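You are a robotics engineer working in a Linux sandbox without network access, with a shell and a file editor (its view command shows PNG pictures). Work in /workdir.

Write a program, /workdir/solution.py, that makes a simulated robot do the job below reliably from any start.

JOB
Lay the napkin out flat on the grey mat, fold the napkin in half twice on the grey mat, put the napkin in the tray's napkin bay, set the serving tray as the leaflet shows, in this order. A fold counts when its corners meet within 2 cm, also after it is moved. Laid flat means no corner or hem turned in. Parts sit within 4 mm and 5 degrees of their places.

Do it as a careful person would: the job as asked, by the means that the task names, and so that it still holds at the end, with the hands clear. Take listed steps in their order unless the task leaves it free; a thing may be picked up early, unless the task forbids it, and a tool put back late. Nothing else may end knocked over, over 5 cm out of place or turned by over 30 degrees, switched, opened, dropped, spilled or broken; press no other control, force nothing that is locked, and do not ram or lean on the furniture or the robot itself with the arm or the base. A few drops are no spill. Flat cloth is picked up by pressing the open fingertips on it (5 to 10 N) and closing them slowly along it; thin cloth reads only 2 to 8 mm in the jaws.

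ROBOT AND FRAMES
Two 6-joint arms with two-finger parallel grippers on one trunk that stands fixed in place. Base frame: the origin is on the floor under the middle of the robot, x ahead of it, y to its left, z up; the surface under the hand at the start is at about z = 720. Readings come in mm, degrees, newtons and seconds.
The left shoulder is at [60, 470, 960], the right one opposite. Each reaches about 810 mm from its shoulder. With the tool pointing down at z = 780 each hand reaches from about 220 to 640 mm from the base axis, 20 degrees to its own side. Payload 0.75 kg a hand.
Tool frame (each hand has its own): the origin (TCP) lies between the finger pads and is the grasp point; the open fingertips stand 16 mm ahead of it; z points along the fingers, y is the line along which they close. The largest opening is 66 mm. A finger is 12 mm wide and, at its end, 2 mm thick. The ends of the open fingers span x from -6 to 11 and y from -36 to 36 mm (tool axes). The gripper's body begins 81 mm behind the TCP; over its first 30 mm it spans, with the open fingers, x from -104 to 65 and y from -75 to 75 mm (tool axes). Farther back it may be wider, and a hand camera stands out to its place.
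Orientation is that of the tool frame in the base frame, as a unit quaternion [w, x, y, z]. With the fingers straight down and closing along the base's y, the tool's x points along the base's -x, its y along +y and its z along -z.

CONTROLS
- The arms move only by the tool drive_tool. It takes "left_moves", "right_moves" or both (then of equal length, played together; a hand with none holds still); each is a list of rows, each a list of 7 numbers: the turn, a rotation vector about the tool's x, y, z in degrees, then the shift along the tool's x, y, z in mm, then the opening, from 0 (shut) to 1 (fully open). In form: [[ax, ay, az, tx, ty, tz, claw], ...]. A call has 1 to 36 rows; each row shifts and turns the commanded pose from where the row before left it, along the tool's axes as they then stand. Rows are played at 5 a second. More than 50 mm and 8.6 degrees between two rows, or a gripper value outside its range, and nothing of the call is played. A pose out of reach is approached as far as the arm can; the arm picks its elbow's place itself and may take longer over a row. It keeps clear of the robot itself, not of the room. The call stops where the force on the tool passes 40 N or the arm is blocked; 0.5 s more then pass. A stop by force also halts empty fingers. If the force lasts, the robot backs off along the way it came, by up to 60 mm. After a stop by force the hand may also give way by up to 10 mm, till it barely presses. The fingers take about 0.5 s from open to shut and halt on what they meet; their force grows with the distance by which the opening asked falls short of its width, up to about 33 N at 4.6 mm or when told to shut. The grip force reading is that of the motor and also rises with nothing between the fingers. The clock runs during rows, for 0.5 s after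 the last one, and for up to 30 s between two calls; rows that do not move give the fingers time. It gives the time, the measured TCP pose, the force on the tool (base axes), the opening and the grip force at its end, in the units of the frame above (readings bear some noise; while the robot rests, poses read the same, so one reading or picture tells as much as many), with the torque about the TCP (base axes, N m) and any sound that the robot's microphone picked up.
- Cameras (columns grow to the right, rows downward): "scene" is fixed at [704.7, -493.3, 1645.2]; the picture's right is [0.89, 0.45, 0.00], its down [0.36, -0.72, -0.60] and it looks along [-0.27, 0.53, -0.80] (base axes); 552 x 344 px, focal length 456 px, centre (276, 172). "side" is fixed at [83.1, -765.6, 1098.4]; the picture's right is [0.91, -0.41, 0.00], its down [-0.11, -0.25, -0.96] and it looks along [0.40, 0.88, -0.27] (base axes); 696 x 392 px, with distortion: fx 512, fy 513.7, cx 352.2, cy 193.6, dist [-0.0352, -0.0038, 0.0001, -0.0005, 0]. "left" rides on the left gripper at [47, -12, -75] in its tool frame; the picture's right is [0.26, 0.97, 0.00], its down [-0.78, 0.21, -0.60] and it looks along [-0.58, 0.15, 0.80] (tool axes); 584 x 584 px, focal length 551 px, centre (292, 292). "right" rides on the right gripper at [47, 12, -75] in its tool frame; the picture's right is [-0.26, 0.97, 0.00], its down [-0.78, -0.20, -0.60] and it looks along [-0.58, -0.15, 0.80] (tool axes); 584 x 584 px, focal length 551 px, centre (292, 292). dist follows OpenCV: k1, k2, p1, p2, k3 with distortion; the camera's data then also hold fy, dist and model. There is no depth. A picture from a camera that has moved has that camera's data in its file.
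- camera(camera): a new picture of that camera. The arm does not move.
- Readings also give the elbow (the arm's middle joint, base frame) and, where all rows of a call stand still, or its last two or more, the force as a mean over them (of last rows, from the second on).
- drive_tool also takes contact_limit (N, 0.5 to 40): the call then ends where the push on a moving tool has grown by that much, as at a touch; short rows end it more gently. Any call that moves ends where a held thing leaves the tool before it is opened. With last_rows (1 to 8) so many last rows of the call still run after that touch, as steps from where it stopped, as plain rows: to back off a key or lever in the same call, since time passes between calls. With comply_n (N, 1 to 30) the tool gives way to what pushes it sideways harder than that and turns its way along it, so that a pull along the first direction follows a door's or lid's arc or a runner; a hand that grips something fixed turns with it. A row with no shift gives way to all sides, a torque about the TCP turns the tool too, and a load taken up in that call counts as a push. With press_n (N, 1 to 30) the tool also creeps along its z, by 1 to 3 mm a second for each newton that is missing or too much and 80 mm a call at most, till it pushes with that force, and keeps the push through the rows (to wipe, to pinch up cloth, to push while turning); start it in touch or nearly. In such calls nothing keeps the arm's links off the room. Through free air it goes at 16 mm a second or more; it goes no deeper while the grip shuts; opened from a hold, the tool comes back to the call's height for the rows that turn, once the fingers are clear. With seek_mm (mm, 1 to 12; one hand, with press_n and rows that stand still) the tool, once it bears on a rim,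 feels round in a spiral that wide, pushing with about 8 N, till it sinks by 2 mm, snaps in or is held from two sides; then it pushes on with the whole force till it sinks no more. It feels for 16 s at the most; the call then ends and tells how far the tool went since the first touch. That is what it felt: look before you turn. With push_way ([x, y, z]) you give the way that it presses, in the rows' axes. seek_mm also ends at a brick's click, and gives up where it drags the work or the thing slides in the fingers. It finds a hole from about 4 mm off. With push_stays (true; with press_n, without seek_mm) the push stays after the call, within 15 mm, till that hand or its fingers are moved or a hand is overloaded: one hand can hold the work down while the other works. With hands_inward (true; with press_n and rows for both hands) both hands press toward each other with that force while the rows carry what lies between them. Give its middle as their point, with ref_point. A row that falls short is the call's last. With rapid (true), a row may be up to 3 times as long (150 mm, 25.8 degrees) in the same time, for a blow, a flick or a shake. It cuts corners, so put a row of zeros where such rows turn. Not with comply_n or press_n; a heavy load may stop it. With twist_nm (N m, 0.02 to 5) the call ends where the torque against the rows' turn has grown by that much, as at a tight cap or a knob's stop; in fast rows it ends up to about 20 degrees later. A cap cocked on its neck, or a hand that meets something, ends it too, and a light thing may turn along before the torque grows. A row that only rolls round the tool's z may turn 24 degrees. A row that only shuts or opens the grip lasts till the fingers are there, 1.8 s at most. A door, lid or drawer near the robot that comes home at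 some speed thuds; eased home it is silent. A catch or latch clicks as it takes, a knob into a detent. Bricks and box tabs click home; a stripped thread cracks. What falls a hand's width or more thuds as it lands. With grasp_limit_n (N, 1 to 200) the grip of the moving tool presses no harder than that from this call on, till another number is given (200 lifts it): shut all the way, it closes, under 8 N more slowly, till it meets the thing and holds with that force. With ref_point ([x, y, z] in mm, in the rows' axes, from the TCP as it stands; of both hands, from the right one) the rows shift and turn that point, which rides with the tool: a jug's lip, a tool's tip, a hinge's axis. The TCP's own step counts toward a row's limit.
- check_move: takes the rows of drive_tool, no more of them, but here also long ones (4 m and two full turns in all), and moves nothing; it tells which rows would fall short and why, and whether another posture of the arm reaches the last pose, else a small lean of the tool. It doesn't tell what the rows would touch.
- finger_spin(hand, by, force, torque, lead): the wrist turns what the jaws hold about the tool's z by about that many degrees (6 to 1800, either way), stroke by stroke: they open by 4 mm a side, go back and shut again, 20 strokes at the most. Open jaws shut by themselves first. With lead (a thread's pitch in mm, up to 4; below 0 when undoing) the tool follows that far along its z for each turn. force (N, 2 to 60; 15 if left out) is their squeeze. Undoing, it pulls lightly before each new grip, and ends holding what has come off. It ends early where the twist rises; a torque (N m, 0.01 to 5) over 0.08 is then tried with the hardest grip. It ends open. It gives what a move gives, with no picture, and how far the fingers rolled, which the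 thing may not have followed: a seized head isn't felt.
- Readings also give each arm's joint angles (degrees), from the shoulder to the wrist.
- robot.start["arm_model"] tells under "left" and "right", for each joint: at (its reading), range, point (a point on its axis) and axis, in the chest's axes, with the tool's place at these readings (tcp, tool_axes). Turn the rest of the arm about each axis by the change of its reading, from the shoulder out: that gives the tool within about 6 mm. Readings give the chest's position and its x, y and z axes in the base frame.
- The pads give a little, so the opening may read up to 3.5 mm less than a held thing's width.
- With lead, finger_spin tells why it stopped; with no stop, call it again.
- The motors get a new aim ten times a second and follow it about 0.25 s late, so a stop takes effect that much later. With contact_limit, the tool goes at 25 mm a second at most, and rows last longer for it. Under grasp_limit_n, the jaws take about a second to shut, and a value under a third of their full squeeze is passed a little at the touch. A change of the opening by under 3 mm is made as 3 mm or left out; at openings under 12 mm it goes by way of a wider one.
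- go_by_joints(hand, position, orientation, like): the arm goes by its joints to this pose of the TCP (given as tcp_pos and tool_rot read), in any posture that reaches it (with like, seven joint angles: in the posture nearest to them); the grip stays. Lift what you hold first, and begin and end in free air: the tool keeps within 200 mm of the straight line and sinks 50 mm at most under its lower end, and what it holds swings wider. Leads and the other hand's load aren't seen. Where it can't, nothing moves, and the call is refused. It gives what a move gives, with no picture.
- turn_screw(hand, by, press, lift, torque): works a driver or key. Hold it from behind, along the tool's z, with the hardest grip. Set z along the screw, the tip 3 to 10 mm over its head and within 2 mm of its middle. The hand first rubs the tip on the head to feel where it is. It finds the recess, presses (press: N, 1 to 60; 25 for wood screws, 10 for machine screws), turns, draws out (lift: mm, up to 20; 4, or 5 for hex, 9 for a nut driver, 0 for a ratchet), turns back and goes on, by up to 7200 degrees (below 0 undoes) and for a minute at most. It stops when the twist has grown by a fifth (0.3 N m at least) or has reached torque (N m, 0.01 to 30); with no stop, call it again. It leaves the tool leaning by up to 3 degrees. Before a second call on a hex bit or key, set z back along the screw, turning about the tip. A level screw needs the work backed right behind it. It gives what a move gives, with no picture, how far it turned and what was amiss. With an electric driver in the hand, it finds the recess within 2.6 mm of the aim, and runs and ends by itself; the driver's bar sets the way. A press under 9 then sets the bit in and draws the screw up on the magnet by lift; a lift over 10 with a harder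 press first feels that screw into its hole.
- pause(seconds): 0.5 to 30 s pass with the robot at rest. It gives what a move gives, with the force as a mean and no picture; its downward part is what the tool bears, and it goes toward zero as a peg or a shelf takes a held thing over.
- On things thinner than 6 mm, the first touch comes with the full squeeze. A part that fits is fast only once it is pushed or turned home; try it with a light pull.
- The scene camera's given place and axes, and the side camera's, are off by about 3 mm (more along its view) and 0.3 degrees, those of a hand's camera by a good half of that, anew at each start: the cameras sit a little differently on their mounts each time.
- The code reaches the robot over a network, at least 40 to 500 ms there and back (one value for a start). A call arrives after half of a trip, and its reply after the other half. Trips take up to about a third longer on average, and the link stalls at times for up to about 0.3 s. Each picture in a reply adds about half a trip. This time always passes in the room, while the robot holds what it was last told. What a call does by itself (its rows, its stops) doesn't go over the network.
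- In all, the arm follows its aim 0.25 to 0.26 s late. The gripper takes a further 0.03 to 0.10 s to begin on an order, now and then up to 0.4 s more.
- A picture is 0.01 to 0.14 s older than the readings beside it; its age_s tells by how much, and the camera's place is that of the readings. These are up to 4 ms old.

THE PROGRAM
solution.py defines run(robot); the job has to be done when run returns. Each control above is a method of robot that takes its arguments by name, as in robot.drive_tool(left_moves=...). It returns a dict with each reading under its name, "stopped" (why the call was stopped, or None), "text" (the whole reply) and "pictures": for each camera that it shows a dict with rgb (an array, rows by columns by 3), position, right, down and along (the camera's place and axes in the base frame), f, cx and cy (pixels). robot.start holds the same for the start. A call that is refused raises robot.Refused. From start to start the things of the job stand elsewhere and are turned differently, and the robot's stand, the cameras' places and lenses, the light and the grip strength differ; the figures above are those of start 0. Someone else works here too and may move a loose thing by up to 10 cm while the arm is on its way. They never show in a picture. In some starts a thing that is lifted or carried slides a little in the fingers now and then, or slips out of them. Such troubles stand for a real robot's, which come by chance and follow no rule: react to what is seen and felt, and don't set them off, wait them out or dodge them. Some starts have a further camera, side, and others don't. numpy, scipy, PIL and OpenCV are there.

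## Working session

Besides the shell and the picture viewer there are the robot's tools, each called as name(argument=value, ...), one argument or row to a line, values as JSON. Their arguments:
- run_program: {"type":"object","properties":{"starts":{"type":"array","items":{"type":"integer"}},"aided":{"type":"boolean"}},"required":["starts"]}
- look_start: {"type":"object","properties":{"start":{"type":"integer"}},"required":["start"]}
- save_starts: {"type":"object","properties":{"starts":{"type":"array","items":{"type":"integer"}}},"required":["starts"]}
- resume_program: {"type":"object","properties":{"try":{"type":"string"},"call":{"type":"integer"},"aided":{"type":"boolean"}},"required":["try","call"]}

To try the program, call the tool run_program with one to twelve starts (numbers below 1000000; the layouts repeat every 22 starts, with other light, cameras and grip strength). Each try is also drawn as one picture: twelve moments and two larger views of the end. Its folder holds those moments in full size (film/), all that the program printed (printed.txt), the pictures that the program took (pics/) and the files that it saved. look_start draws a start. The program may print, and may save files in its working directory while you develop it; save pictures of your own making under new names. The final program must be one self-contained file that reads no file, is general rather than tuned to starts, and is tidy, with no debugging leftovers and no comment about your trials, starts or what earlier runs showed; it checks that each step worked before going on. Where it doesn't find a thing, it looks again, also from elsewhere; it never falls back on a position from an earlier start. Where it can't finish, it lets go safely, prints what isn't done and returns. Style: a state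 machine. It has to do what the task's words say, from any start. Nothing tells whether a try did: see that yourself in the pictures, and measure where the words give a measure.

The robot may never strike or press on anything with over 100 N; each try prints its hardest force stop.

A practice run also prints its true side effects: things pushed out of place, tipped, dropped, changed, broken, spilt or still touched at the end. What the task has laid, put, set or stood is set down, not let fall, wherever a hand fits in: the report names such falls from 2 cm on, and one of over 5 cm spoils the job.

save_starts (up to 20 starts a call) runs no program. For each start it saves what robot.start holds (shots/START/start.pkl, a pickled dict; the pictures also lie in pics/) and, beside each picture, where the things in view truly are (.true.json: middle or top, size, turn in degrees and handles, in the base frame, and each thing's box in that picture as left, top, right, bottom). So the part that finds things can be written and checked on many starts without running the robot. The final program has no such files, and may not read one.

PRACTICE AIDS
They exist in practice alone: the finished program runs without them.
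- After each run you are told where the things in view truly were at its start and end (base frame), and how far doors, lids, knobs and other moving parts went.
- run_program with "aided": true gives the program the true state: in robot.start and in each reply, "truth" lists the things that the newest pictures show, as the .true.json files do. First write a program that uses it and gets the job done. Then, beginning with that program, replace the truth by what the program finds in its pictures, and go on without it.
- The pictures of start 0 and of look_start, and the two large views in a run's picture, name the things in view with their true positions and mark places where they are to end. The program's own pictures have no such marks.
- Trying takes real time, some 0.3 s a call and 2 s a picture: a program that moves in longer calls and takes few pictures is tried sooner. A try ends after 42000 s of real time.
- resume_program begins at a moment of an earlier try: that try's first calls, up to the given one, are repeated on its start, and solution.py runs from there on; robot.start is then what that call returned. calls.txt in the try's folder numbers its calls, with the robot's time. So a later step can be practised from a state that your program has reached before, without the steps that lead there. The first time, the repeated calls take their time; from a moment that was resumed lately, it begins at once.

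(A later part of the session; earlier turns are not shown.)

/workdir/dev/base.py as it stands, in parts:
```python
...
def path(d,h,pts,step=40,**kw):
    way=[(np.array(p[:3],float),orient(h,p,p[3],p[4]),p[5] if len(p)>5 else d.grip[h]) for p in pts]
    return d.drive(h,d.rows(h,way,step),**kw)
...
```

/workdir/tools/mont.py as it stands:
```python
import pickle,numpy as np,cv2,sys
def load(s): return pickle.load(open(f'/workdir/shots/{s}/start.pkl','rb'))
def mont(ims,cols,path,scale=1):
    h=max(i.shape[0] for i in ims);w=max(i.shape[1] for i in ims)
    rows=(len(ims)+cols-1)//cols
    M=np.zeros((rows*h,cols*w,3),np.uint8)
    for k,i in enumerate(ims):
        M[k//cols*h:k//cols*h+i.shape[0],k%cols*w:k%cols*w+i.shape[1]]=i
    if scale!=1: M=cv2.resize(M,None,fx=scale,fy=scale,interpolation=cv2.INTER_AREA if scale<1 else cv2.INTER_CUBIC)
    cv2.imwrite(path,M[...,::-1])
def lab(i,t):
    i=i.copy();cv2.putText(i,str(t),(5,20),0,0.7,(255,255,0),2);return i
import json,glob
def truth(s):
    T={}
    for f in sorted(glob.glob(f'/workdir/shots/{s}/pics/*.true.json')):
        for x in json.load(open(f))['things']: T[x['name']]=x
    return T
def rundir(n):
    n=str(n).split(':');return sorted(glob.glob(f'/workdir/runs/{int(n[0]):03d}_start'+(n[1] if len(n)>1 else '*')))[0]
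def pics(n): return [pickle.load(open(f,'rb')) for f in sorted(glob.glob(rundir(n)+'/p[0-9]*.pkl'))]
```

```bash
cd /workdir; cat dev/e28.py; cat dev/e29.py; cat tools/dry.py; cat tools/tag.py
```

```text
def run(robot):
    b=dev_body(robot); L,R=b.arms; load_cal(b); v=variant(); pic(b,'scene'); c=flat_corners()
    m=(c[0]+c[1])/2; m2=(c[2]+c[3])/2; d=unit(at(m2-m,0)); yaw=bearing(-d)
    if v==2:
        pinch3(b,L,m2-d*14,turn(0,0,bearing(d))@FINGERS_DOWN); b.grip(L,14,2); b.go(L,(L.place+UP*70,None,None))
    pinch3(b,L,m+d*14,turn(0,0,yaw)@turn(0,-15,0)@FINGERS_DOWN); pic(b,'scene'); c=corners(); print('sides',norm(c[:2,:2]-tips(L)[:2]))
    s=next(s for s in range(0,400,2) if norm((m-d*s-R.shoulder)[:2])<750)
    H=at(m-d*s,846); A=turn(0,0,yaw)@turn(0,-35,0)@FINGERS_DOWN; g=H-UP*22; gp,gR=right_at(b,g,90,lean=72); z=gR[:,2]; print('H',H)
    A0=L.pose[1]; o=A0[:,2]*TIP
    way=[(at(m,760)-o,A0,None),(at(H,762)-o,A0,None)] if v!=1 else [(at(m,800)-o,A0,None),(at(m-d*40,846)-o,A0,None)]
    b.go_both(way+[(H-A[:,2]*TIP,A,None)],[(g-z*150,gR,66),(g-z*120,gR,66),(g-z*90,gR,66)],speed=110)
    b.settle(L,H-A[:,2]*TIP,tries=1); g=tips(L)-UP*20
    b.go(R,(g-z*8,gR,66),speed=100); b.settle(R,g-z*3,tries=1); pic(b,R,'at!'); b.grip(R,0,2); show(R,'taken')
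    b.grip(L,40,2); b.go(L,(L.place+UP*60+[0,40,0],None,66)); overhead(b,(450,470),'tent',h=480); c=corners(); print('hem',norm(c[3]-c[2]),'sides',norm(c[:2]-R.place))
    pic(b,'scene','s')
def run(robot):
    b=dev_body(robot); L,R=b.arms; load_cal(b); pic(b,'scene'); c=corners()
    m=(c[2]+c[3])/2; e=unit(at(c[3]-c[2],0)); d=np.cross(UP,e); d*=np.sign(d[1]); m=m+d*22
    pinch3(b,L,m-d*16,turn(0,0,bearing(d))@FINGERS_DOWN); pic(b,'scene'); c=corners(); print('sides',norm(c[2:,:2]-tips(L)[:2]))
    span=372-16-14-6
    def both(x,rad,zr,zl,roll,pitch):
        pr=at(r_edge(b,x,rad),zr); dz=zr+25-zl; pl=at(pr+[0,np.sqrt(span**2-dz**2),0],zl)
        return (*posed(L,pl,90,np.array([0,-1.,0]),pitch),None),(*right_at(b,pr,90,roll,72),None)
    S=[both(490,750,850,850,0,0),both(530,765,925,945,0,0)]; b.go_both([s[0] for s in S],[s[1] for s in S],speed=130); b.wait(1); pic(b,'scene','hang'); nap('hang')
    S=[both(505,765,890,905,-10,5),both(425,750,845,815,-45,25),both(340,735,805,738,-70,35)]
    b.go_both([s[0] for s in S],[s[1] for s in S],speed=130); pic(b,'scene','laid'); nap('laid'); show(L); show(R)
    b.grip(R,30,2); b.go(R,(R.place-R.pose[1][:,2]*70+UP*30,R.pose[1],None),R.aim((300,-50,950),60),speed=150); pic(b,'scene','dropped'); nap('dropped')
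    b.go(L,(L.place+[60,170,3],L.pose[1],None),speed=100); b.grip(L,24,2); b.go(L,(L.place+[-25,0,20],None,None),(L.place+[-25,0,90],None,66),speed=120)
    overhead(b,(450,560),'strip',h=520,back=30)
"""dry.py RUN[:start] PICINDEX : run solution.py on a kinematic dummy from the state of that picture"""
import sys,os,tempfile,runpy;sys.path.insert(0,'/workdir/tools')
from geo import *
S=lib();p=pics(sys.argv[1])[int(sys.argv[2])];no=rundir(sys.argv[1]).split('start')[-1]
class Fake:
    class Refused(Exception): pass
    def __init__(s):
        s.st=dict(p['read']); s.st['truth']=p['truth'] or []; s.start=dict(s.st); s.start['arm_model']=load(0)['arm_model']
        s.arms={n:S.Arm(n,s.start) for n in('left','right')}; s.pose={n:a.read_pose for n,a in s.arms.items()}
    def rep(s): return dict(s.st,stopped=None,text='')
    def drive_tool(s,**kw):
        for n,a in s.arms.items():
            P,R=s.pose[n]
            for r in kw.get(n+'_moves',[]):
                P=P+R@r[3:6]; R=R@S.turn(r[:3]); s.st[n+'_grip_width']=max(r[6]*66,1.2)
                if not a.reaches(P,R,0): print('  dry: unreachable',n,P,a.solve(P,R))
            s.pose[n]=(P,R); q=a.solve(P,R); x,y,z,w=Rot.from_matrix(R).as_quat()
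            s.st.update({n+'_tcp_pos':P,n+'_tool_rot':[w,x,y,z],n+'_joint angles':np.insert(q,2,0)})
        s.st['time']+=0.5+0.2*len(kw.get('left_moves',kw.get('right_moves')))
        return s.rep()
    def pause(s,seconds): return s.rep()
    def camera(s,camera): return dict(pictures={camera:{k:p[k] for k in('rgb','position','right','down','along','f','cx','cy')}},truth=p['truth'],text='')
d=tempfile.mkdtemp(suffix='_start'+no); os.chdir(d)
runpy.run_path('/workdir/solution.py')['run'](Fake())
"""tag.py "[runs]" "[tags]" N box cols : pictures by tag; scene crops, hand pictures as top views"""
import sys;sys.path.insert(0,'/workdir/tools')
from geo import *
S=lib();ims=[];tags=eval(sys.argv[2]);N=int(sys.argv[3]);box=eval(sys.argv[4])
for r in eval(sys.argv[1]):
    P=pics(str(r))
    for tag in tags:
        tag,k=tag if isinstance(tag,tuple) else (tag,-1)
        Q=[p for p in P if p['tag']==tag]
        if not Q or k>=len(Q): ims.append(np.zeros((N,N,3),np.uint8)); continue
        p=Q[k]
        if p['cam'] in('scene','side'):
            v=mkview(S,p);u=v.project(np.array([[x,y,z] for x in box[:2] for y in box[2:] for z in (720,800)]));c=(u.min(0)+u.max(0))/2;w=np.ptp(u,axis=0).max()*0.85
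            k=N/w; im=cv2.warpAffine(p['rgb'],np.array([[k,0,N/2-k*c[0]],[0,k,N/2-k*c[1]]]),(N,N),flags=cv2.INTER_CUBIC)
            n=tr(p,'napkin')
            for j,q in enumerate(v.project(np.array(n['own_corners'])) if n else []):
                q=((q-c)*k+N/2).astype(int);cv2.circle(im,tuple(map(int,q)),3,(0,255,255),1)
        elif tag.endswith('!'): im=cv2.resize(marked(S,p),(N,N),interpolation=cv2.INTER_AREA)
        else: im=cv2.resize(topview(S,p,box,(box[1]-box[0])/N),(N,N))
        im=im.copy();cv2.putText(im,f"{r} {p['tag']}",(3,N-6),0,0.5,(255,255,0),1);ims.append(im)
mont(ims,int(sys.argv[5]) if len(sys.argv)>5 else len(tags),'/workdir/view/m.png')
```

resume_program(
  try="059_start10",
  call=97,
  aided=true,
)

```text
start 10: the program ran to its end; ended at 219 s after 21 calls; force stops 0; side effects: none; picture: runs/062_start10/film.png
truly, at the start (base frame, mm): napkin middle [393.0, 200.0, 747.0], its own corners [[318.0, 310.0, 727.0], [327.0, 138.0, 727.0], [386.0, 191.0, 797.0], [496.0, 282.0, 727.0]], 21% lying open; grey mat top [518.0, 570.0, 720.0], turned -90.0 degrees; tray's napkin bay top [384.0, 209.0, 726.0], turned -98.0 degrees; serving tray middle [423.0, 203.0, 730.0], turned -98.0 degrees; oil cruet middle [350.0, -143.0, 767.0], turned 151.0 degrees; yellow stopper middle [411.0, -47.0, 733.0], turned -2.0 degrees; salt pot middle [269.0, -73.0, 743.0], turned 100.0 degrees; blue lid middle [573.0, -166.0, 732.0], turned -26.0 degrees; oregano pot middle [427.0, -177.0, 743.0], turned 14.0 degrees; green lid middle [478.0, -9.0, 732.0], turned 55.0 degrees; pepper pot middle [255.0, -151.0, 743.0], turned -120.0 degrees; black lid middle [566.0, -64.0, 732.0], turned -8.0 degrees; brown carton back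 wall middle [368.0, -665.0, 731.0], turned to 178.0 degrees (shut 90.0, open 0.0); brown carton back top flap middle [454.0, -665.0, 731.0], turned to 0.0 degrees (shut 90.0, open 0.0); brown carton right wall middle [368.0, -700.0, 724.0], turned to 2.0 degrees (shut 90.0, open 0.0); brown carton back bottom flap middle [281.0, -665.0, 731.0], turned to 0.0 degrees (shut 90.0, open 0.0)
truly, at the end (base frame, mm): napkin middle [453.0, 304.0, 735.0], its own corners [[488.0, 122.0, 728.0], [477.0, 141.0, 726.0], [478.0, 487.0, 721.0], [496.0, 489.0, 721.0]], 26% lying open; grey mat top [518.0, 570.0, 720.0], turned -90.0 degrees; tray's napkin bay top [384.0, 209.0, 726.0], turned -98.0 degrees; serving tray middle [423.0, 203.0, 730.0], turned -98.0 degrees; oil cruet middle [350.0, -143.0, 767.0], turned 151.0 degrees; yellow stopper middle [411.0, -47.0, 733.0], turned -2.0 degrees; salt pot middle [269.0, -73.0, 743.0], turned 100.0 degrees; blue lid middle [573.0, -166.0, 732.0], turned -26.0 degrees; oregano pot middle [427.0, -177.0, 743.0], turned 14.0 degrees; green lid middle [478.0, -9.0, 732.0], turned 55.0 degrees; pepper pot middle [255.0, -151.0, 743.0], turned -120.0 degrees; black lid middle [566.0, -64.0, 732.0], turned -8.0 degrees; olive oil tin middle [312.0, -325.0, 740.0], turned 0.0 degrees; caper jar middle [443.0, -325.0, 753.0], turned -90.0 degrees; sea salt box middle [533.0, -320.0, 740.0], turned -86.0 degrees
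truly, parts that move: brown carton back wall turns from 90 (shut) to 0 (open) degrees: 178 at the start, 178 to 178 on the way, 178 at the end; brown carton back top flap turns from 90 (shut) to 0 (open) degrees: 0 at the start, 0 to 0 on the way, 0 at the end; brown carton right wall turns from 90 (shut) to 0 (open) degrees: 2 at the start, 2 to 2 on the way, 2 at the end; brown carton back bottom flap turns from 90 (shut) to 0 (open) degrees: 0 at the start, 0 to 0 on the way, 0 at the end; brown carton left bottom flap turns from 90 (shut) to 0 (open) degrees: 0 at the start, 0 to 0 on the way, 0 at the end; brown carton left wall turns from 90 (shut) to 0 (open) degrees: 2 at the start, 2 to 2 on the way, 2 at the end
press [([-3.3, 0.2, 5.3], [-1.7, 0.1], -0.33)]
  w 1.7 off [-0.5 -0.4  1.4]
sides [169.3 176.9]
   SHORT 8 right hand row 12 (row 12: the arm is stretched; short by 14.0 mm and 7.0 degrees)
[11] t=199.6 real=71 hang NAP [[522, 122, 771], [508, 138, 768], [520, 481, 776], [534, 483, 767]] open 0.1 top 950.0 {}
   STOP drive_tool stopped in row 14 (left hand): the held thing left the tool; the commanded pose is now the measured one
[13] t=203.4 real=84 laid NAP [[490, 122, 727], [477, 141, 726], [478, 487, 721], [496, 489, 721]] open 0.25 top 842.0 {}
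[13] t=203.4 real=84  left [376.7 565.4 790. ] lean 26.9 side -0.9 yaw 93.4 w 0.0 F [ 0.3 -1.7  2.9]
[13] t=203.4 real=84  right [476.6 163.4 819.2] lean 68.5 side -0.1 yaw 126.4 w 2.0 F [0.3 2.1 2.5]
[16] t=208.2 real=92 dropped NAP [[488, 122, 728], [477, 141, 726], [478, 487, 721], [496, 489, 721]] open 0.26 top 783.0 {}
[21] t=219.2 real=98 strip NAP [[488, 122, 728], [477, 141, 726], [478, 487, 721], [496, 489, 721]] open 0.26 top 783.0 {}
```

```bash
cd /workdir; python3 tools/tag.py "[62]" "['hang','laid','dropped','strip']" 380 "(200,760,100,760)" 4
```

```text
(no output)
```

View /workdir/view/m.png

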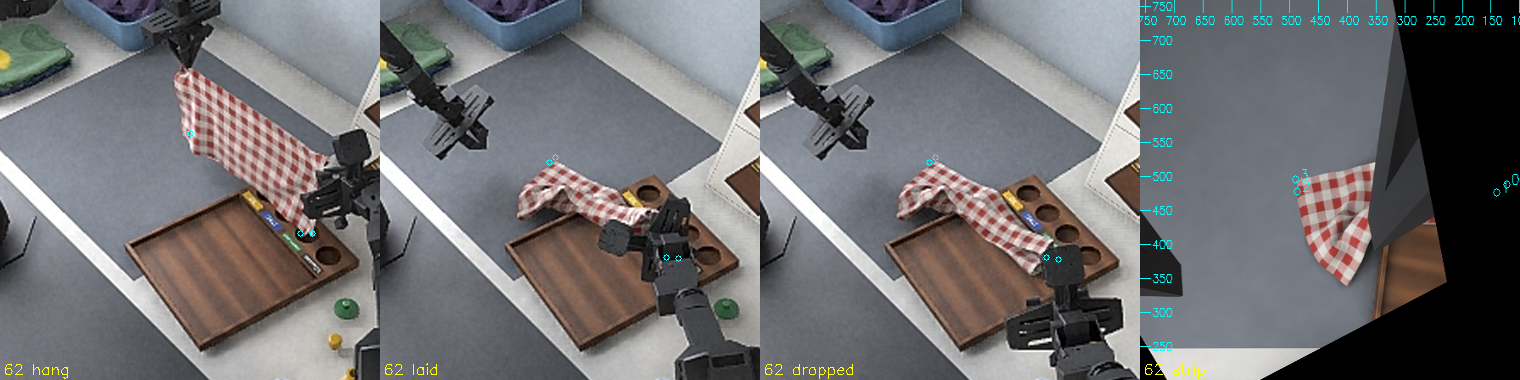

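```bash
cd /workdir; grep -n -A22 -e '^--- 8 ' -e '^--- 9 ' -e '^--- 12 ' runs/062_start10/text.txt | cut -c1-260 | grep -v -e elbow -e torque -e chest | head -70
```

```text
114:--- 8 drive_tool [('left_moves', 17), ('right_moves', 17)]
115-time: 195.7
116-left_tcp_pos: [508.6, 460.9, 903.4]
117-left_tool_rot: [0.014, 0.708, -0.706, -0.011]
118-left_force: [-0.4, -3.3, -4.4]
120-left_grip_width: 1.7
121-left_grip_force: 8.7
122-left_joint angles: [1.1, 23.8, 0.0, 87.2, 0.3, 71.0, 91.1]
124-right_tcp_pos: [556.6, 131.2, 889.4]
125-right_tool_rot: [0.569, -0.403, 0.683, 0.217]
126-right_force: [-0.5, -0.1, 5.0]
128-right_grip_width: 2.0
129-right_grip_force: 27.5
130-right_joint angles: [50.1, 66.4, 0.0, 39.8, -47.2, -1.7, 37.1]
132-right hand out of reach, approached as far as the arm can: row 12 (row 12: the arm is stretched; short by 14.0 mm and 7.0 degrees)
133-left joints allow a turn about the tool's z of: [260.0, -80.0]
134-right joints allow a turn about the tool's z of: [180.0, -250.0]
137:--- 9 drive_tool [('left_moves', 8), ('right_moves', 8)]
138-time: 198.0
139-left_tcp_pos: [528.9, 468.7, 959.4]
140-left_tool_rot: [-0.001, 0.716, -0.698, -0.004]
141-left_force: [-0.1, -4.0, -5.5]
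143-left_grip_width: 1.7
144-left_grip_force: 8.8
145-left_joint angles: [0.3, 23.5, 0.0, 76.5, -0.3, 80.1, 91.8]
147-right_tcp_pos: [528.3, 132.5, 905.4]
148-right_tool_rot: [0.453, -0.503, 0.651, 0.344]
149-right_force: [-0.3, 3.3, -3.5]
151-right_grip_width: 2.0
152-right_grip_force: 28.1
153-right_joint angles: [45.2, 66.7, 0.0, 32.5, 64.7, 30.9, -73.1]
155-left joints allow a turn about the tool's z of: [260.0, -80.0]
156-right joints allow a turn about the tool's z of: [250.0, -100.0]
159---- 10 pause [('seconds', 1)]
--
183:--- 12 drive_tool [('left_moves', 19), ('right_moves', 19)]
184-time: 203.4
185-left_tcp_pos: [376.4, 563.3, 790.6]
186-left_tool_rot: [-0.197, 0.714, -0.66, 0.128]
187-left_force: [0.3, -1.7, 2.9]
189-left_grip_width: 0.0
190-left_grip_force: 0.1
191-left_joint angles: [-17.3, 11.2, 0.0, 144.9, -23.2, -3.6, 100.7]
193-right_tcp_pos: [465.9, 170.7, 818.4]
194-right_tool_rot: [-0.557, 0.747, -0.357, 0.066]
195-right_force: [0.3, 2.1, 2.5]
197-right_grip_width: 2.0
198-right_grip_force: 28.4
199-right_joint angles: [57.6, 67.9, 0.0, 46.7, -2.0, -2.8, -69.2]
201-left joints allow a turn about the tool's z of: [280.0, -90.0]
202-right joints allow a turn about the tool's z of: [260.0, -120.0]
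205-stopped in row 14 (left hand): the held thing left the tool; the commanded pose is now the measured one
```

```bash
cd /workdir; ls dev; for f in 19 20 21; do echo "#### $f"; cat dev/e$f.py | cut -c1-220; done
```

```text
base.py
c1.py
e1.py
e10.py
e11.py
e12.py
e13.py
e14.py
e15.py
e16.py
e17.py
e18.py
e19.py
e2.py
e20.py
e21.py
e22.py
e23.py
e24.py
e25.py
e26.py
e27.py
e28.py
e29.py
e3.py
e4.py
e5.py
e6.py
e7.py
e8.py
e9.py
lib1.py
lib2.py
#### 19
def run(robot):
    b=dev_body(robot); L,R=b.arms; r=b.robot
    b.go_both([L.aim((400,800,1100),40)],[R.aim((450,-100,1050),40)])
    rng=np.random.default_rng(0); out=[]
    for k in range(260):
        arm=R if k<170 else L
        if k==170: b.go_both([L.aim((450,300,1050),40)],[R.aim((400,-800,1100),40)])
        y=rng.uniform(-250,250) if arm is R else rng.uniform(100,850); z=rng.choice([740,760,790,820,860,900,950]); lean=rng.choice([0,0,20,40,60,80]); roll=rng.choice([0,0,0,-90,-45,45,90,160])
        poses=[]
        for x in range(400,90,-10):
            p=np.array([x,y,z],float); A=arm.attitude(p,lean,roll)
            if arm.reaches(p,A): poses.append((p,A))
            elif poses: break
        if len(poses)<5: continue
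        rows=[]; lp,lR=arm.command
        for p,A in poses:
            rows.append([float(v) for v in [*turn_vector(lR.T@A),*(lR.T@(p-lp)),1]]); lp,lR=p,A
        rep=r.check_move(**{arm.name+'_moves':rows}); out.append((arm.name,poses,lean,roll,rep['text']))
        if k<3: print(rep['text'][:600])
    pickle.dump(out,open('probe.pkl','wb'))
#### 20
def run(robot):
    b=dev_body(robot); L,R=b.arms; load_cal(b); v=variant(); pic(b,'scene'); c=corners()
    a,t,o,along,inside,yaw,h=[(0,1,3,32,12,0,70),(0,1,3,110,12,0,60),(2,1,3,12,32,0,70)][v]
    e=unit(at(c[o]-c[a],0)); f=unit(at(c[t]-c[a],0)); p=c[a]+e*along+f*inside; yaw=near_yaw(L,p,bearing(c[0]-c[1]),0)
    pinch(b,L,p,yaw,opening=40)
    carry(b,L,c[t]+e*along-f*(inside+10),yaw,h,tag='fold')
    let_go(b,L); overhead(b,(470,560),'first',h=560)
#### 21
def run(robot):
    b=dev_body(robot); L,R=b.arms; load_cal(b); v=variant(); pic(b,'scene'); c=corners()
    a,t,o,along,inside=[(3,2,0,32,12),(3,0,2,12,32)][v]
    e=unit(at(c[o]-c[a],0)); f=np.cross(UP,e); f*=np.sign(f@(c[t]-c[a])); p=c[a]+e*along+f*inside
    E=unit(at(c[1]-c[t],0)); F=np.cross(UP,E); F*=np.sign(F@(c[t]-c[a]))
    yaw=near_yaw(L,p,bearing(f if v==0 else e),0); yaw2=yaw+wrap(bearing(E)-bearing(e))
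    pinch(b,L,p,yaw,opening=40)
    p=at(L.place,720); q=at(c[t]+E*along-F*(inside-5),720); o=at(c[1],720); S=[]
    for s,z in ((0.06,40),(0.2,80),(0.4,100),(0.6,100),(0.8,80),(0.95,45),(1,12)):
        r=norm(p-o)+(norm(q-o)-norm(p-o))*s; w=bearing(p-o)+wrap(bearing(q-o)-bearing(p-o))*s
        S.append((*L.standing(o+heading(w)*np.sqrt(r*r-z*z)+UP*z,yaw+(yaw2-yaw)*s,0),None))
    b.go(L,*S[:3],speed=110); pic(b,'scene','mid'); nap('mid'); b.go(L,*S[3:],speed=110); pic(b,'scene','end'); nap('end'); show(L)
    let_go(b,L); overhead(b,(450,540),'second',h=560)
```

```bash
cd /workdir; for f in 13 16 17 18; do echo "#### $f"; cat dev/e$f.py | cut -c1-260; done; cat src/c_cloth_sight.py; cat src/b_calib.py; cat dev/c1.py
```

```text
#### 13
def run(robot):
    b=dev_body(robot); L,R=b.arms; load_cal(b)
    pic(b,'scene'); nap(); t=_D.truth['napkin']
    p=np.array([*t['centre'][:2],772.])
    Rr=L.aim(p-UP*10,5)[1]; z=Rr[:,2]
    b.go_both([(p-z*90,Rr,66)],[R.aim((260,-300,1050),50,None,66)])
    b.go(L,(p,Rr,66),speed=120); b.grip(L,0,2); show(L,'heap')
    H=np.array([320,130,1400.])
    b.go(L,L.aim(p+UP*220,40),L.aim(H,80),speed=200); 
    h=look_hang(b,R,L.place,H[2]-300,'A'); nap(); print('tip',h.tip,h.sure,h.section(15))
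    if h.tip[2]<1070:
        b.go(L,L.aim(H+UP*min(170,1090-h.tip[2]),90)); h=look_hang(b,R,L.place,1110,'A2'); nap(); print('tip',h.tip,h.sure,h.section(15))
    take_from_below(b,R,h); nap()
    if R.width<0.5: return
    n=L.place[2]-R.place[2]; G=np.array([340,40,1410.])
    b.go_both([L.aim(R.place+[0,n*0.65,n*0.4],60),L.aim(G+[0,n*0.6,-n*0.55],50)],[R.aim(R.place+[0,-20,40],110),R.aim(G,90)],speed=200)
    b.grip(L,66,1); b.go(L,L.aim(L.place+[-30,100,-60],50)); b.wait(1)
    h=look_hang(b,L,R.place,G[2]-490,'P',290); nap(); print('tip',h.tip,h.sure,h.section(15))
    take_hem(b,L,h); nap()
    chord=norm(L.place-R.place); print('chord',chord)
    b.go_both([L.aim((400,420,1020),40,-90),L.aim((560,545,1060),0,-90)],[R.aim((360,80,1250),70),R.aim((500,75,1060),60)],speed=170); b.wait(0.5)
    pic(b,'scene','stretch'); nap(); show(L); show(R)
#### 16
def run(robot):
    b=dev_body(robot); L,R=b.arms; load_cal(b)
    n=300; S=[]
    for az,h in ((72,n+15),(68.5,n-35),(61,n-160),(57,45)):
        v=heading(az); S.append(pair(b,at(R.shoulder+v*765,max(720+h,900)),at(R.shoulder+v*(765+(456 if h>100 else 420)),720+h),leanR=70))
    print([s[0][0] for s in S],[s[1][0] for s in S])
    b.go_both([S[0][0]],[S[0][1]],speed=150); b.wait(0.5); nap('hang')
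    b.go_both([s[0] for s in S[1:]],[s[1] for s in S[1:]],speed=130); nap('laid'); show(L); show(R)
    b.grip(L,66,2); b.go(L,L.aim(L.place+[0,30,120],0,None)); 
    overhead(b,(430,450),'double'); pic(b,'scene')
#### 17
def run(robot):
    b=dev_body(robot); L,R=b.arms; load_cal(b); v=variant()
    pic(b,'scene'); c=corners(); d=inward(c,2); e1=unit(at(c[1]-c[2],0)); e3=unit(at(c[3]-c[2],0))
    p,yaw=[(c[2]+d*42,bearing(d)-90),(c[2]+d*30,bearing(d)),(c[2]+e3*32+e1*12,bearing(e3)-90)][v]
    pinch(b,L,p,yaw,opening=40); pic(b,L,'pinched'); nap('pinched'); rel=yaw-bearing(e1)
    b.go(L,L.aim(L.place+UP*80+e1*20,0,yaw),speed=120); pic(b,L,'lifted'); nap('lifted'); show(L)
    if corners()[2][2]<750: return
    a=np.array([620,55,1120.]); e=np.array([258,155,800.]); u=unit(at(a-e,0)); w=np.array([-u[1],u[0],0]); span=348-(p-c[2])@e1*0.7
    def both(pr,zl=None,leanL=0,rollR=0):
        return L.aim(at(pr+w*span,zl or pr[2]),leanL,bearing(-w)+rel),R.aim(pr,70,R.azimuth(pr)+rollR)
    s0=both(a+UP*10,leanL=0)
    b.go_both([L.aim((520,450,1080),0,-100+rel),s0[0]],[R.aim((500,120,1100),70),s0[1]],speed=170); b.wait(1.5)
    nap('curtain'); pic(b,'scene','curtain'); show(L); show(R)
    S=[both(a-u*30-UP*8),both(a-u*200-UP*170,rollR=(0,-25,25)[v]),both(e,765,rollR=(0,-50,50)[v])]
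    b.go_both([s[0] for s in S],[s[1] for s in S],speed=150); nap('laid'); show(L); show(R); pic(b,'scene','laid')
    b.drive({a:[(*a.command,w) for w in (33,66)] for a in b.arms})
    b.go_both([L.aim(L.place+UP*130,0,None)],[R.aim(R.place+[0,-60,100],70)])
    b.go(R,R.aim((260,-250,1050),50))
    overhead(b,(470,290),'flat',h=520); pic(b,'scene')
#### 18
def run(robot):
    b=dev_body(robot); L,R=b.arms; load_cal(b); pic(b,'scene'); nap()
    a=np.array([620,55,1120.]); e=np.array([268,165,790.]); u=unit(at(a-e,0)); w=np.array([-u[1],u[0],0]); span=340
    def both(pr,zl=None,leanR=70,rollR=0):
        return L.aim(at(pr+w*span,zl or pr[2]),0,bearing(-w)),R.aim(pr,leanR,R.azimuth(pr)+rollR)
    S=[both(a-u*30-UP*8),both(a-u*200-UP*170,None,55,25),both(e,760,35,50)]
    b.go_both([s[0] for s in S],[s[1] for s in S],speed=150); show(L); show(R); pic(b,'scene','laid'); nap('laid')
    b.drive({a:[(*a.command,w) for w in (33,66)] for a in b.arms})
    b.go_both([L.aim(L.place+UP*130,0,None)],[R.aim(R.place+[0,-30,130],45)])
    b.go(R,R.aim((260,-250,1050),50))
    overhead(b,(470,290),'flat',h=520); c=corners()
    p=c[3]*0.6+c[2]*0.4+unit(c[0]-c[3])*35
    if not L.standing(at(p,720),-100): p=np.array([520,430,0])
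    slide(b,L,p,np.array([490,735,0]),-100,-90); overhead(b,(470,550),'slid',h=520); pic(b,'scene')


# ------------------------------------------------------- seeing the napkin

def disc(size):
    size = max(int(size), 1) | 1
    return cv2.getStructuringElement(cv2.MORPH_ELLIPSE, (size, size))


def balanced(view):
    """The picture, smoothed a little and rid of its colour cast."""
    rgb = cv2.GaussianBlur(view.rgb.astype(np.float32), (0, 0), 0.9)
    pixels = rgb[view.free() > 0][::7]
    pixels = pixels[(pixels.max(1) < 245) & (pixels.min(1) > 45) & (pixels.min(1) > 0.72 * pixels.max(1))]
    cast = np.median(pixels / pixels.mean(1, keepdims=True), 0) if len(pixels) > 500 else 1.0
    return rgb / np.float32(cast)


def redness(rgb):
    r, g, b = np.moveaxis(rgb, -1, 0)
    return (r - g - 1.2 * np.abs(g - b)) / (r + g + b + 40)


def checks(red):
    """The red checks of the napkin and the pink ones that adjoin them."""
    pink = cv2.morphologyEx((red > 0.028).astype(np.uint8), cv2.MORPH_OPEN, disc(3))
    strong = cv2.morphologyEx((red > 0.085).astype(np.uint8), cv2.MORPH_OPEN, disc(3))
    _, labels = cv2.connectedComponents(pink)
    return np.isin(labels, np.unique(labels[(strong > 0) & (pink > 0)])).astype(np.uint8)


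def outline_in(view, distance):
    """Where a picture shows the napkin (1), something else (0) or nothing that can be told (-1)."""
    per_mm = view.focal[0] / distance
    mask = cv2.morphologyEx(checks(redness(balanced(view))), cv2.MORPH_CLOSE, disc(24 * per_mm))
    mask = cv2.dilate(mask, disc(6 * per_mm)).astype(np.int8)
    mask[view.free() == 0] = -1
    return mask


def sample(image, pixels, outside):
    u = np.round(pixels).astype(int)
    inside = (u >= 0).all(-1) & (u < image.shape[1::-1]).all(-1)
    return np.where(inside, image[np.where(inside, u[..., 1], 0), np.where(inside, u[..., 0], 0)], outside)


class Hanging:
    """The lower end of the hanging napkin, carved out by its outlines in several views."""

    def __init__(self, views, grip):
        self.views = views
        self.masks = [outline_in(view, norm(view.eye[:2] - grip[:2])) for view in views]
        span = np.arange(-170, 171, 4.0)
        grid = np.stack(np.meshgrid(grip[0] + span, grip[1] + span, np.arange(max(grip[2] - 600, TABLE + 40), grip[2] - 80, 4.0),
                                    indexing="ij"), -1)
        votes = np.array([sample(mask, view.project(grid), -1) for view, mask in zip(views, self.masks)])
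        labels, count = ndimage.label((votes != 0).all(0) & ((votes > 0).sum(0) >= 2), np.ones((3, 3, 3)))
        if not count:
            raise Trouble("the napkin is not seen hanging from the hand")
        sizes = np.bincount(labels.ravel())[1:]
        self.tip = self.lowest(grid[np.isin(labels, 1 + np.flatnonzero(sizes > 0.05 * sizes.max()))])
        # Seen edge-on, the very tip is too thin to show, so one view may miss it.
        self.tip = self.lowest(grid[(norm(grid - self.tip) < 38) & ((votes > 0).sum(0) >= 2)])
        self.sure = all(sample(mask, view.project(self.tip - 12 * UP), -1) >= 0 for view, mask in zip(views, self.masks))

    @staticmethod
    def lowest(points):
        points = points[points[:, 2] < points[:, 2].min() + 3]
        return points[np.argmin(norm(points - np.median(points, 0)))] + UP

    def section(self, height):
        """The middle of the napkin that far above its tip, and the way from there to one of its hems."""
        middle = self.tip
        for level in np.linspace(0, height, int(height / 6) + 1)[1:]:
            middle = at(middle, self.tip[2] + level)
            acrosses, middles, halves = [], [], []
            steps = np.arange(-level * 1.5 - 15, level * 1.5 + 15)
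            for view, mask in zip(self.views, self.masks):
                across = unit(np.cross(UP, middle - view.eye))
                runs, count = ndimage.label(sample(mask, view.project(middle + steps[:, None] * across), -1) > 0)
                if count:
                    run = steps[runs == runs[runs > 0][np.argmin(np.abs(steps[runs > 0]))]]
                    acrosses.append(across[:2])
                    middles.append(run.mean())
                    halves.append(max(np.ptp(run) / 2 - 3, 0))
            if len(acrosses) < 2:
                raise Trouble("the napkin's tip is not seen clearly")
            middle = middle + at(np.linalg.lstsq(acrosses, middles, rcond=None)[0], 0)
        ways = np.array([heading(a) for a in range(0, 180, 3)])
        shares = np.abs(ways[:, :2] @ np.transpose(acrosses))
        lengths = np.minimum(shares @ halves / (shares ** 2).sum(1), 1.1 * height)
        best = np.argmin(norm(shares * lengths[:, None] - halves))
        return middle, ways[best] * lengths[best]


# ------------------------------------------------------------- calibration

def features(view):
    sift = cv2.SIFT_create(nfeatures=1200, contrastThreshold=0.012, enable_precise_upscale=True)
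    points, words = sift.detectAndCompute(cv2.cvtColor(view.rgb, cv2.COLOR_RGB2GRAY), view.free())
    if len(points) < 12:
        return np.zeros((0, 3)), np.zeros((0, 128))
    return view.own_rays([p.pt for p in points]), np.sqrt(words / words.sum(1, keepdims=True))


def common_rays(a, b, seen_a, seen_b):
    """Rays of two views to the same spots, in each camera's own axes; None if there are few."""
    if min(len(seen_a[0]), len(seen_b[0])) < 12:
        return None
    likeness = seen_a[1] @ seen_b[1].T
    best = np.argsort(-likeness, 1)[:, :2]
    index = np.arange(len(likeness))
    gaps = np.sqrt(np.maximum(2 - 2 * likeness[index[:, None], best], 0))
    rays_a, rays_b = seen_a[0], seen_b[0][best[:, 0]]
    across = unit(np.cross(rays_a @ a.axes.T, rays_b @ b.axes.T))
    good = ((gaps[:, 0] < 0.78 * gaps[:, 1]) & (likeness.argmax(0)[best[:, 0]] == index)
            & (np.abs(across @ (a.eye - b.eye)) < 60))
    rays_a, rays_b = rays_a[good], rays_b[good]
    if len(rays_a) < 12:
        return None
    _, kept = cv2.findEssentialMat(rays_a[:, :2] / rays_a[:, 2:], rays_b[:, :2] / rays_b[:, 2:], np.eye(3),
                                   cv2.RANSAC, 0.999, 1.2 / a.focal[0])
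    if kept is None or kept.sum() < 12:
        return None
    kept = np.flatnonzero(kept)
    kept = kept[np.linspace(0, len(kept) - 1, min(len(kept), 60)).astype(int)]
    return rays_a[kept], rays_b[kept]


def calibrate(arms, views):
    """Fit the joint offsets and camera mounts so that rays to the same spots meet.

    Returns the median miss in pixels and, for each arm, the number of rays it was fitted to.
    """
    seen = [features(view) for view in views]
    pairs = [(i, j, common_rays(views[i], views[j], seen[i], seen[j])) for i in range(len(views)) for j in range(i)]
    pairs = [(i, j, *rays) for i, j, rays in pairs if rays]
    if not pairs:
        return np.inf, [0, 0]
    first, second = (np.concatenate([[pair[k]] * len(pair[2]) for pair in pairs]) for k in (0, 1))
    rays_a, rays_b = (np.concatenate([pair[k] for pair in pairs]) for k in (2, 3))
    spread = np.tile([0.4, 0.4, 0.4, 3, 3, 3, 0.2, 0.2, 0.2, 1.5, 1.5, 2.5], len(arms))

    def misses(x):
        x = dict(zip(arms, x.reshape(-1, 2, 6)))
        eyes, axes = map(np.array, zip(*[view.located(*x[view.arm]) for view in views]))
        a, b = np.einsum("nij,nj->ni", axes[first], rays_a), np.einsum("nij,nj->ni", axes[second], rays_b)
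        base = unit(eyes[first] - eyes[second])
        across = np.cross(base, a)
        return views[0].focal[0] * (across * b).sum(1) / np.hypot(norm(across), norm(np.cross(base, b)))

    x = np.zeros(len(spread))
    for scale in (8.0, 2.0, 0.6, 0.6):
        weights = 1 / np.sqrt(1 + (misses(x) / scale) ** 2) if x.any() else 1.0
        x = least_squares(lambda v: np.concatenate([misses(v) * weights / scale, 2 * v / spread]), x,
                          loss="soft_l1", max_nfev=12).x
    for arm, (offsets, mount) in zip(arms, x.reshape(-1, 2, 6)):
        arm.offsets, arm.mount = offsets, mount
    for view in views:
        view.locate()
    good = np.abs(misses(x)) < 1
    owner = np.array([arms.index(view.arm) for view in views])
    return np.median(np.abs(misses(x))), [int((good & ((owner[first] == k) | (owner[second] == k))).sum())
                                          for k in range(len(arms))]
def run(robot):
    b=dev_body(robot); L,R=b.arms
    print([ (a.chain(a.joints)[0]-a.place, a.solve(*a.pose)-a.joints) for a in b.arms])
    V=[]; log=[]
    plan=[(((300,330,1080),-10,-30),((230,-280,1050),-5,10)),
          (((250,170,1060),0,10),((330,-330,1020),-15,60)),
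          (((430,330,980),-15,-95),((260,-170,940),5,-20)),
          (((330,110,940),15,-40),((470,-330,960),0,110)),
          (((300,400,1000),0,-30),((300,-40,1030),5,20)),
          (((300,400,1000),0,-30),((380,-60,930),25,70)),
          (((400,30,960),20,0),((300,-400,1000),0,30)),
          (((480,120,1000),10,-130),((380,-330,900),15,40)),
          ]
    last=(None,None)
    for l,r in plan:
        b.go_both([l],[r],speed=240); 
        for a,s,o in zip(b.arms,(l,r),last):
            log.append((a.name,a.solve(*a.command),a.joints))
            if s!=o: V.append(pic(b,a))
        last=(l,r)
    t=time.time();print(calibrate(b.arms,V),time.time()-t)
    for a in b.arms: print(a.offsets.round(2).tolist(),a.mount.round(2).tolist())
    pickle.dump(log,open('log.pkl','wb'))
    pic(b,'scene')
```

```bash
cd /workdir; for f in 22 23 24 25 26 27; do echo "#### $f"; cat dev/e$f.py | cut -c1-200 | head -14; done; python3 tools/tag.py "[37,38,39]" "['fold mid','fold end','first']" 260 "(200,760,300,860)" 9
```

```text
#### 22
def run(robot):
    b=dev_body(robot); L,R=b.arms; load_cal(b); v=variant(); pic(b,'scene'); c=corners()
    e,f=hems(c,0,1,3)
    if v==0:
        d=unit(e+f); yaw=bearing(-d); p=c[0]+d*26; yaw2=-128; q=c[1]+heading(52)*20
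    else:
        yaw=bearing(-f); p=c[0]+e*24+f*6; yaw2=yaw-45; q=c[1]+heading(60)*20
    if not pinch2(b,p,yaw,36): return
    sweep(b,q,yaw,yaw2,80,tag='A'); let_go(b,L,40); overhead(b,(450,540),'first',h=400); c=corners()
    e,f=hems(c,3,2,0)
    if v==0:
        d=unit(e+f); yaw=bearing(-d); p=c[3]+d*26; yaw2=90; q=c[2]+heading(-90)*24
    else:
        yaw=bearing(-f); p=c[3]+e*24+f*6; yaw2=0; q=c[2]+heading(-90)*20
#### 23
def run(robot):
    b=dev_body(robot); L,R=b.arms; load_cal(b); v=variant(); pic(b,'scene'); c=corners()
    e,f=hems(c,3,2,0); d=unit(e+f); E=unit(at(c[1]-c[2],0)); F=np.cross(UP,E)
    rot=wrap(bearing(E)-bearing(e))
    if v==0: yaw=near_yaw(L,c[3],bearing(d)+90,-90); p=c[3]+d*26; yaw2=yaw+rot+70; q=c[2]+unit(E+F)*36; op=40
    if v==1: yaw=near_yaw(L,c[3],bearing(e),-120); p=c[3]+f*22+e*9; yaw2=yaw+rot; q=c[2]+E*9+F*30; op=36
    if v==2: yaw=bearing(-d); p=c[3]+d*22; yaw2=yaw+rot; q=c[2]+E*18+F*20; op=30
    print(yaw,yaw2,q)
    if not pinch2(b,p,yaw,op): return
    pic(b,L,'pinched')
    sweep(b,q,yaw,yaw2,140,pivot=c[0],tag='B'); let_go(b,L,40); overhead(b,(380,570),'second',h=480,back=30)
#### 24
def run(robot):
    b=dev_body(robot); L,R=b.arms; load_cal(b); v=variant(); pic(b,'scene')
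    G=[dict(ke=1,kf=-1,ie=18,jf=18,qe=14,qf=14,pitch=0),
       dict(ke=1,kf=0,ie=21,jf=8,qe=14,qf=6,pitch=0),
       dict(ke=1,kf=-1,ie=18,jf=18,qe=18,qf=18,pitch=35),
       dict(ke=0,kf=1,ie=9,jf=20,qe=9,qf=34,pitch=35)][v]
    M=flip(b,2,1,3,0,h=60,**G); let_go(b,L,40); result(b,'first',M,[(2,1)])
    M=flip(b,3,0,2,1,h=100,second=True,**G); let_go(b,L,40); result(b,'second',M,[(2,1),(3,0)])
#### 25
def finish(b,v,M,o,yaw,a,pitch):
    L=b.left; E,F,_=M; axis=np.cross(-UP,F)
    def P(f,z,w,pitch=0): return (*posed(L,o+E*12+F*f+UP*z,yaw,axis,pitch),w)
    peek(b,'held',M,a,o)
    b.go(L,P(48,12,66),speed=50); b.wait(0.5); peek(b,'open',M,a,o)
    if v==0:
        b.go(L,P(-10,11,24),speed=60); peek(b,'swept',M,a,o)
    else:
        b.go(L,P(30,10,0),speed=30); peek(b,'regrasp',M,a,o)
        b.go(L,P(22,12,0,40),speed=60); peek(b,'pulled',M,a,o)
        b.go(L,P(20,14,16,40),P(-15,14,16,30),speed=60); peek(b,'off',M,a,o)
    b.go(L,(L.place+UP*80,None,66),speed=150)
def run(robot):
    b=dev_body(robot); L,R=b.arms; load_cal(b); v=variant(); pic(b,'scene')
#### 26
def run(robot):
    b=dev_body(robot); L,R=b.arms; load_cal(b); v=variant(); pic(b,'scene'); watcher(b)
    M=corner_over(b,2,1,3,0,60,qe=22,qf=28,watch=v==0); let_go(b,L,30); result(b,'first',M,[(2,1)],(470,540))
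    M=corner_over(b,3,0,2,1,(170,70)[v],slack=(5,30)[v],watch=True,qe=20,qf=22); let_go(b,L,30); result(b,'second',M,[(2,1),(3,0)])
#### 27
def run(robot):
    b=dev_body(robot); L,R=b.arms; load_cal(b); pic(b,'scene'); c=corners()
    m=(c[0]+c[1])/2; d=unit(at((c[2]+c[3])/2-m,0)); yaw=bearing(-d)
    A=turn(0,0,yaw)@turn(0,-20,0)@FINGERS_DOWN
    pinch(b,L,m+d*14,yaw,opening=44,R=A)
    H=at(r_edge(b,420,765),905); A=turn(0,0,-90)@turn(0,-20,0)@FINGERS_DOWN
    g=H-UP*24; gp,gR=right_at(b,g,90,lean=85); z=gR[:,2]
    b.go_both([(L.place+UP*70-d*30,L.pose[1],None),(H-A[:,2]*TIP,A,None)],[(g-z*130,gR,66),(g-z*90,gR,66)],speed=130)
    b.settle(L,H-A[:,2]*TIP,tries=1); tip=L.place+L.pose[1][:,2]*TIP; print('L tips',tip); g=tip-UP*22
    pic(b,R,'near!'); pic(b,'scene','lifted'); nap('lifted')
    b.go(R,(g-z*8,gR,66),speed=100); b.settle(R,g-z*3,tries=1); pic(b,R,'at!'); b.grip(R,0,2); show(R,'taken')
    b.grip(L,40,2); b.go(L,(L.place+UP*60+[0,40,0],None,66)); overhead(b,(430,520),'tent',h=480); c=corners()
    m=(c[2]+c[3])/2; e=unit(at(c[3]-c[2],0)); d=np.cross(UP,e); d*=np.sign(d[1]); print('hem',norm(c[3]-c[2]),m)
    pinch(b,L,m-d*14,bearing(d),opening=44)
```

View /workdir/view/m.png

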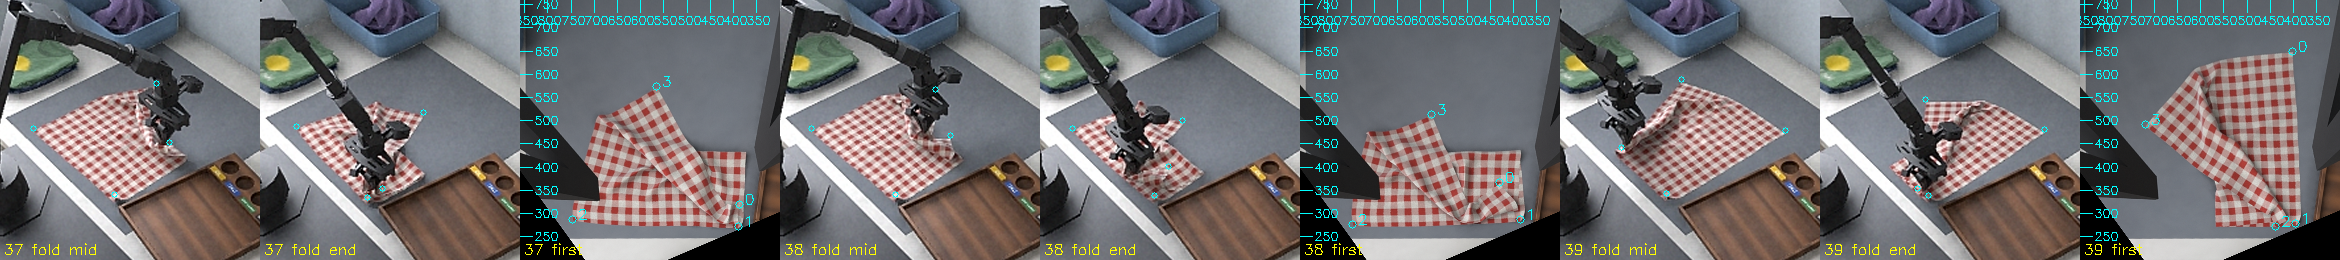

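```bash
cd /workdir; python3 -c "
import pickle
s=pickle.load(open('shots/0/start.pkl','rb'));m=s['arm_model']
for k in m: print(k,m[k]['range'],m[k]['axis'])
"; cat tools/geo.py; sed -n 1,12p runs/062_start10/text.txt; grep -A16 -e '^--- 1 ' runs/062_start10/text.txt | cut -c1-200 | head -3; python3 - <<'E'
import sys;sys.path.insert(0,'/workdir/tools')
from geo import *
for p in pics('62'): print(p['calls'],p['tag'],p['read']['left_joint angles'],p['read']['right_joint angles'])
E
```

```text
left [[-175.0, 175.0], [-104.0, 70.0], [0.0, 0.0], [2.0, 178.0], [-175.0, 175.0], [-105.0, 126.0], [-175.0, 175.0]] [[0.0, 0.0, -1.0], [0.7665, 0.6422, 0.0], [0.0, 0.0, 0.0], [0.7665, 0.6422, 0.0], [-0.6413, 0.7654, -0.0542], [0.7665, 0.6423, 0.0014], [0.0079, -0.0116, 0.9999]]
right [[-175.0, 175.0], [-104.0, 70.0], [0.0, 0.0], [2.0, 178.0], [-175.0, 175.0], [-105.0, 126.0], [-175.0, 175.0]] [[0.0, 0.0, 1.0], [-0.797, 0.604, 0.0], [0.0, 0.0, 0.0], [-0.797, 0.604, 0.0], [0.6037, 0.7965, -0.034], [-0.7969, 0.6041, 0.0016], [-0.0117, -0.0127, -0.9999]]
import sys;sys.path.insert(0,'/workdir/tools')
from mont import *
from scipy.spatial.transform import Rotation as Rot
from scipy.optimize import least_squares
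np.set_printoptions(suppress=True,precision=2,linewidth=200)
def camR(p):
    R=np.array([p['right'],p['down'],p['along']]).T
    u,_,vt=np.linalg.svd(R); return u@vt
def proj(p,X,R=None,C=None):
    R=camR(p) if R is None else R; C=p['position'] if C is None else C
    c=(np.atleast_2d(X)-C)@R
    x=c[:,:2]/c[:,2:]
    if 'dist' in p:
        k=p['dist'];r2=(x**2).sum(1,keepdims=True);x=x*(1+k[0]*r2+k[1]*r2**2)
    return x*[p['f'],p.get('fy',p['f'])]+[p['cx'],p['cy']]
def circ(c,r,n=40):
    a=np.linspace(0,2*np.pi,n);return np.c_[c[0]+r*np.cos(a),c[1]+r*np.sin(a),np.full(n,c[2])]
def trayT(t):
    a=np.radians(t['yaw']+90);R=np.array([[np.cos(a),-np.sin(a),0],[np.sin(a),np.cos(a),0],[0,0,1]])
    return lambda X:np.atleast_2d(X)@R.T+[t['centre'][0],t['centre'][1],0]
def draw(im,p,X,col=(0,255,255),R=None,C=None,s=1):
    R_=camR(p) if R is None else R; C_=p['position'] if C is None else C
    if (((X-C_)@R_)[:,2]<10).any(): return
    u=proj(p,X,R,C)
    cv2.polylines(im,[np.round((u*s-0.5)*16).astype(np.int32)],False,col,1,cv2.LINE_AA,4)
def overlay(p,T,R=None,C=None):
    im=p['rgb'].copy();f=trayT(T['serving tray'])
    rect=np.array([[-165,-135,740],[165,-135,740],[165,135,740],[-165,135,740],[-165,-135,740.]])
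    for i in range(4): draw(im,p,f(np.linspace(rect[i],rect[i+1],2)),R=R,C=C)
    for k,r,z in [('salt pot',22,766),('oregano pot',22,766),('pepper pot',22,766),('oil cruet',11,815),('blue lid',22,728),('green lid',22,728),('black lid',22,728),('yellow stopper',11.5,744)]:
        draw(im,p,circ([*T[k]['centre'][:2],z],r),R=R,C=C)
    return im
def ortho(p,x0,x1,y0,y1,z,res=1.0,f=None,R=None,C=None):
    xs=np.arange(x1,x0,-res);ys=np.arange(y1,y0,-res)
    X=np.stack([*np.meshgrid(xs,ys,indexing='ij'),np.full((len(xs),len(ys)),float(z))],-1).reshape(-1,3)
    if f: X=f(X)
    u=(proj(p,X,R,C)-0.5).reshape(len(xs),len(ys),2).astype(np.float32)
    return cv2.remap(p['rgb'],u[...,0],u[...,1],cv2.INTER_CUBIC)
def grid(im,x1,y1,res,step=50):
    im=im.copy()
    for x in np.arange(np.floor(x1/step)*step,x1-im.shape[0]*res,-step):
        r=int((x1-x)/res);cv2.line(im,(0,r),(12,r),(0,255,255),1);cv2.putText(im,str(int(x)),(14,r+4),0,0.4,(0,255,255),1)
    for y in np.arange(np.floor(y1/step)*step,y1-im.shape[1]*res,-step):
        r=int((y1-y)/res);cv2.line(im,(r,0),(r,12),(0,255,255),1);cv2.putText(im,str(int(y)),(r-10,24),0,0.4,(0,255,255),1)
    return im
import types
def lib():
    m=types.ModuleType('lib'); src=''.join(open(f).read() for f in sorted(glob.glob('/workdir/src/[a-y]_*.py')))
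    exec(compile(src,'lib','exec'),m.__dict__); return m
_model=load(0)['arm_model']
def mkview(S,p):
    arm=None
    if p['cam'] in('left','right'):
        st=dict(p['read']);st['arm_model']=_model
        arm=S.Arm(p['cam'],st)
        if 'cal' in p: arm.offsets,arm.mount=p['cal'][p['cam']]
    return S.View(p['cam'],p,arm)
def tr(p,name):
    for t in p['truth'] or []:
        if t['name']==name: return t
def marked(S,p):
    v=mkview(S,p);im=p['rgb'].copy();n=tr(p,'napkin')
    if n:
        for k,u in enumerate(v.project(np.array(n['own_corners']))):
            if abs(u).max()<3000:
                cv2.circle(im,tuple(int(x) for x in u),6,(0,255,255),1);cv2.putText(im,str(k),(int(u[0])+7,int(u[1])),0,0.5,(0,255,255),1)
    return im
def vortho(v,x0,x1,y0,y1,z=721,res=1.0):
    xs=np.arange(x1,x0,-res);ys=np.arange(y1,y0,-res)
    X=np.stack([*np.meshgrid(xs,ys,indexing='ij'),np.full((len(xs),len(ys)),float(z))],-1)
    u=v.project(X).astype(np.float32)
    return cv2.remap(v.rgb,u[...,0],u[...,1],cv2.INTER_CUBIC)
def topview(S,p,box=(250,750,0,600),res=1.0):
    im=grid(vortho(mkview(S,p),*box,721,res),box[1],box[3],res);n=tr(p,'napkin')
    if n:
        for k,c in enumerate(n['own_corners']):
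            u=(int((box[3]-c[1])/res),int((box[1]-c[0])/res));cv2.circle(im,u,4,(0,255,255),1);cv2.putText(im,str(k),(u[0]+5,u[1]),0,0.5,(0,255,255),1)
    return im
--- 1 camera [('camera', 'scene')]
taken
--- 2 drive_tool [('left_moves', 16)]
time: 182.0
left_tcp_pos: [475.0, 466.2, 751.8]
left_tool_rot: [-0.006, 0.732, -0.681, 0.003]
left_force: [-0.4, 0.3, 2.9]
left_ft_torque: [-0.04, 0.16, 0.02]
left_grip_width: 35.0
left_grip_force: 0.1
left_joint angles: [0.7, 33.4, 0.0, 105.4, -0.4, 40.5, 95.1]
left_elbow: [275.0, 467.8, 1176.9]
--- 1 camera [('camera', 'scene')]
taken
--- 2 drive_tool [('left_moves', 16)]
1  [-2.8, 6.3, 0.0, 76.4, 6.0, 119.2, -3.3] [52.6, 66.4, 0.0, 52.3, -63.4, -18.7, 54.7]
7  [1.0, 34.8, 0.0, 106.7, -0.5, 37.6, 95.3] [52.6, 66.6, 0.0, 52.1, -63.7, -18.7, 54.9]
11 hang [0.3, 23.5, 0.0, 76.5, -0.3, 80.2, 91.8] [45.1, 66.6, 0.0, 32.5, 65.0, 30.9, -73.3]
13 laid [-17.3, 11.2, 0.0, 144.9, -23.2, -3.6, 100.7] [57.6, 67.9, 0.0, 46.7, -2.0, -2.8, -69.2]
16 dropped [-17.3, 11.2, 0.0, 144.9, -27.0, -3.6, 104.4] [61.0, 6.4, 0.0, 126.3, -3.0, -12.5, 1.1]
21 strip [-17.6, -10.1, 0.0, 85.2, 6.5, 118.7, -4.3] [61.0, 6.2, 0.0, 126.6, -3.0, -12.6, 1.1]
```

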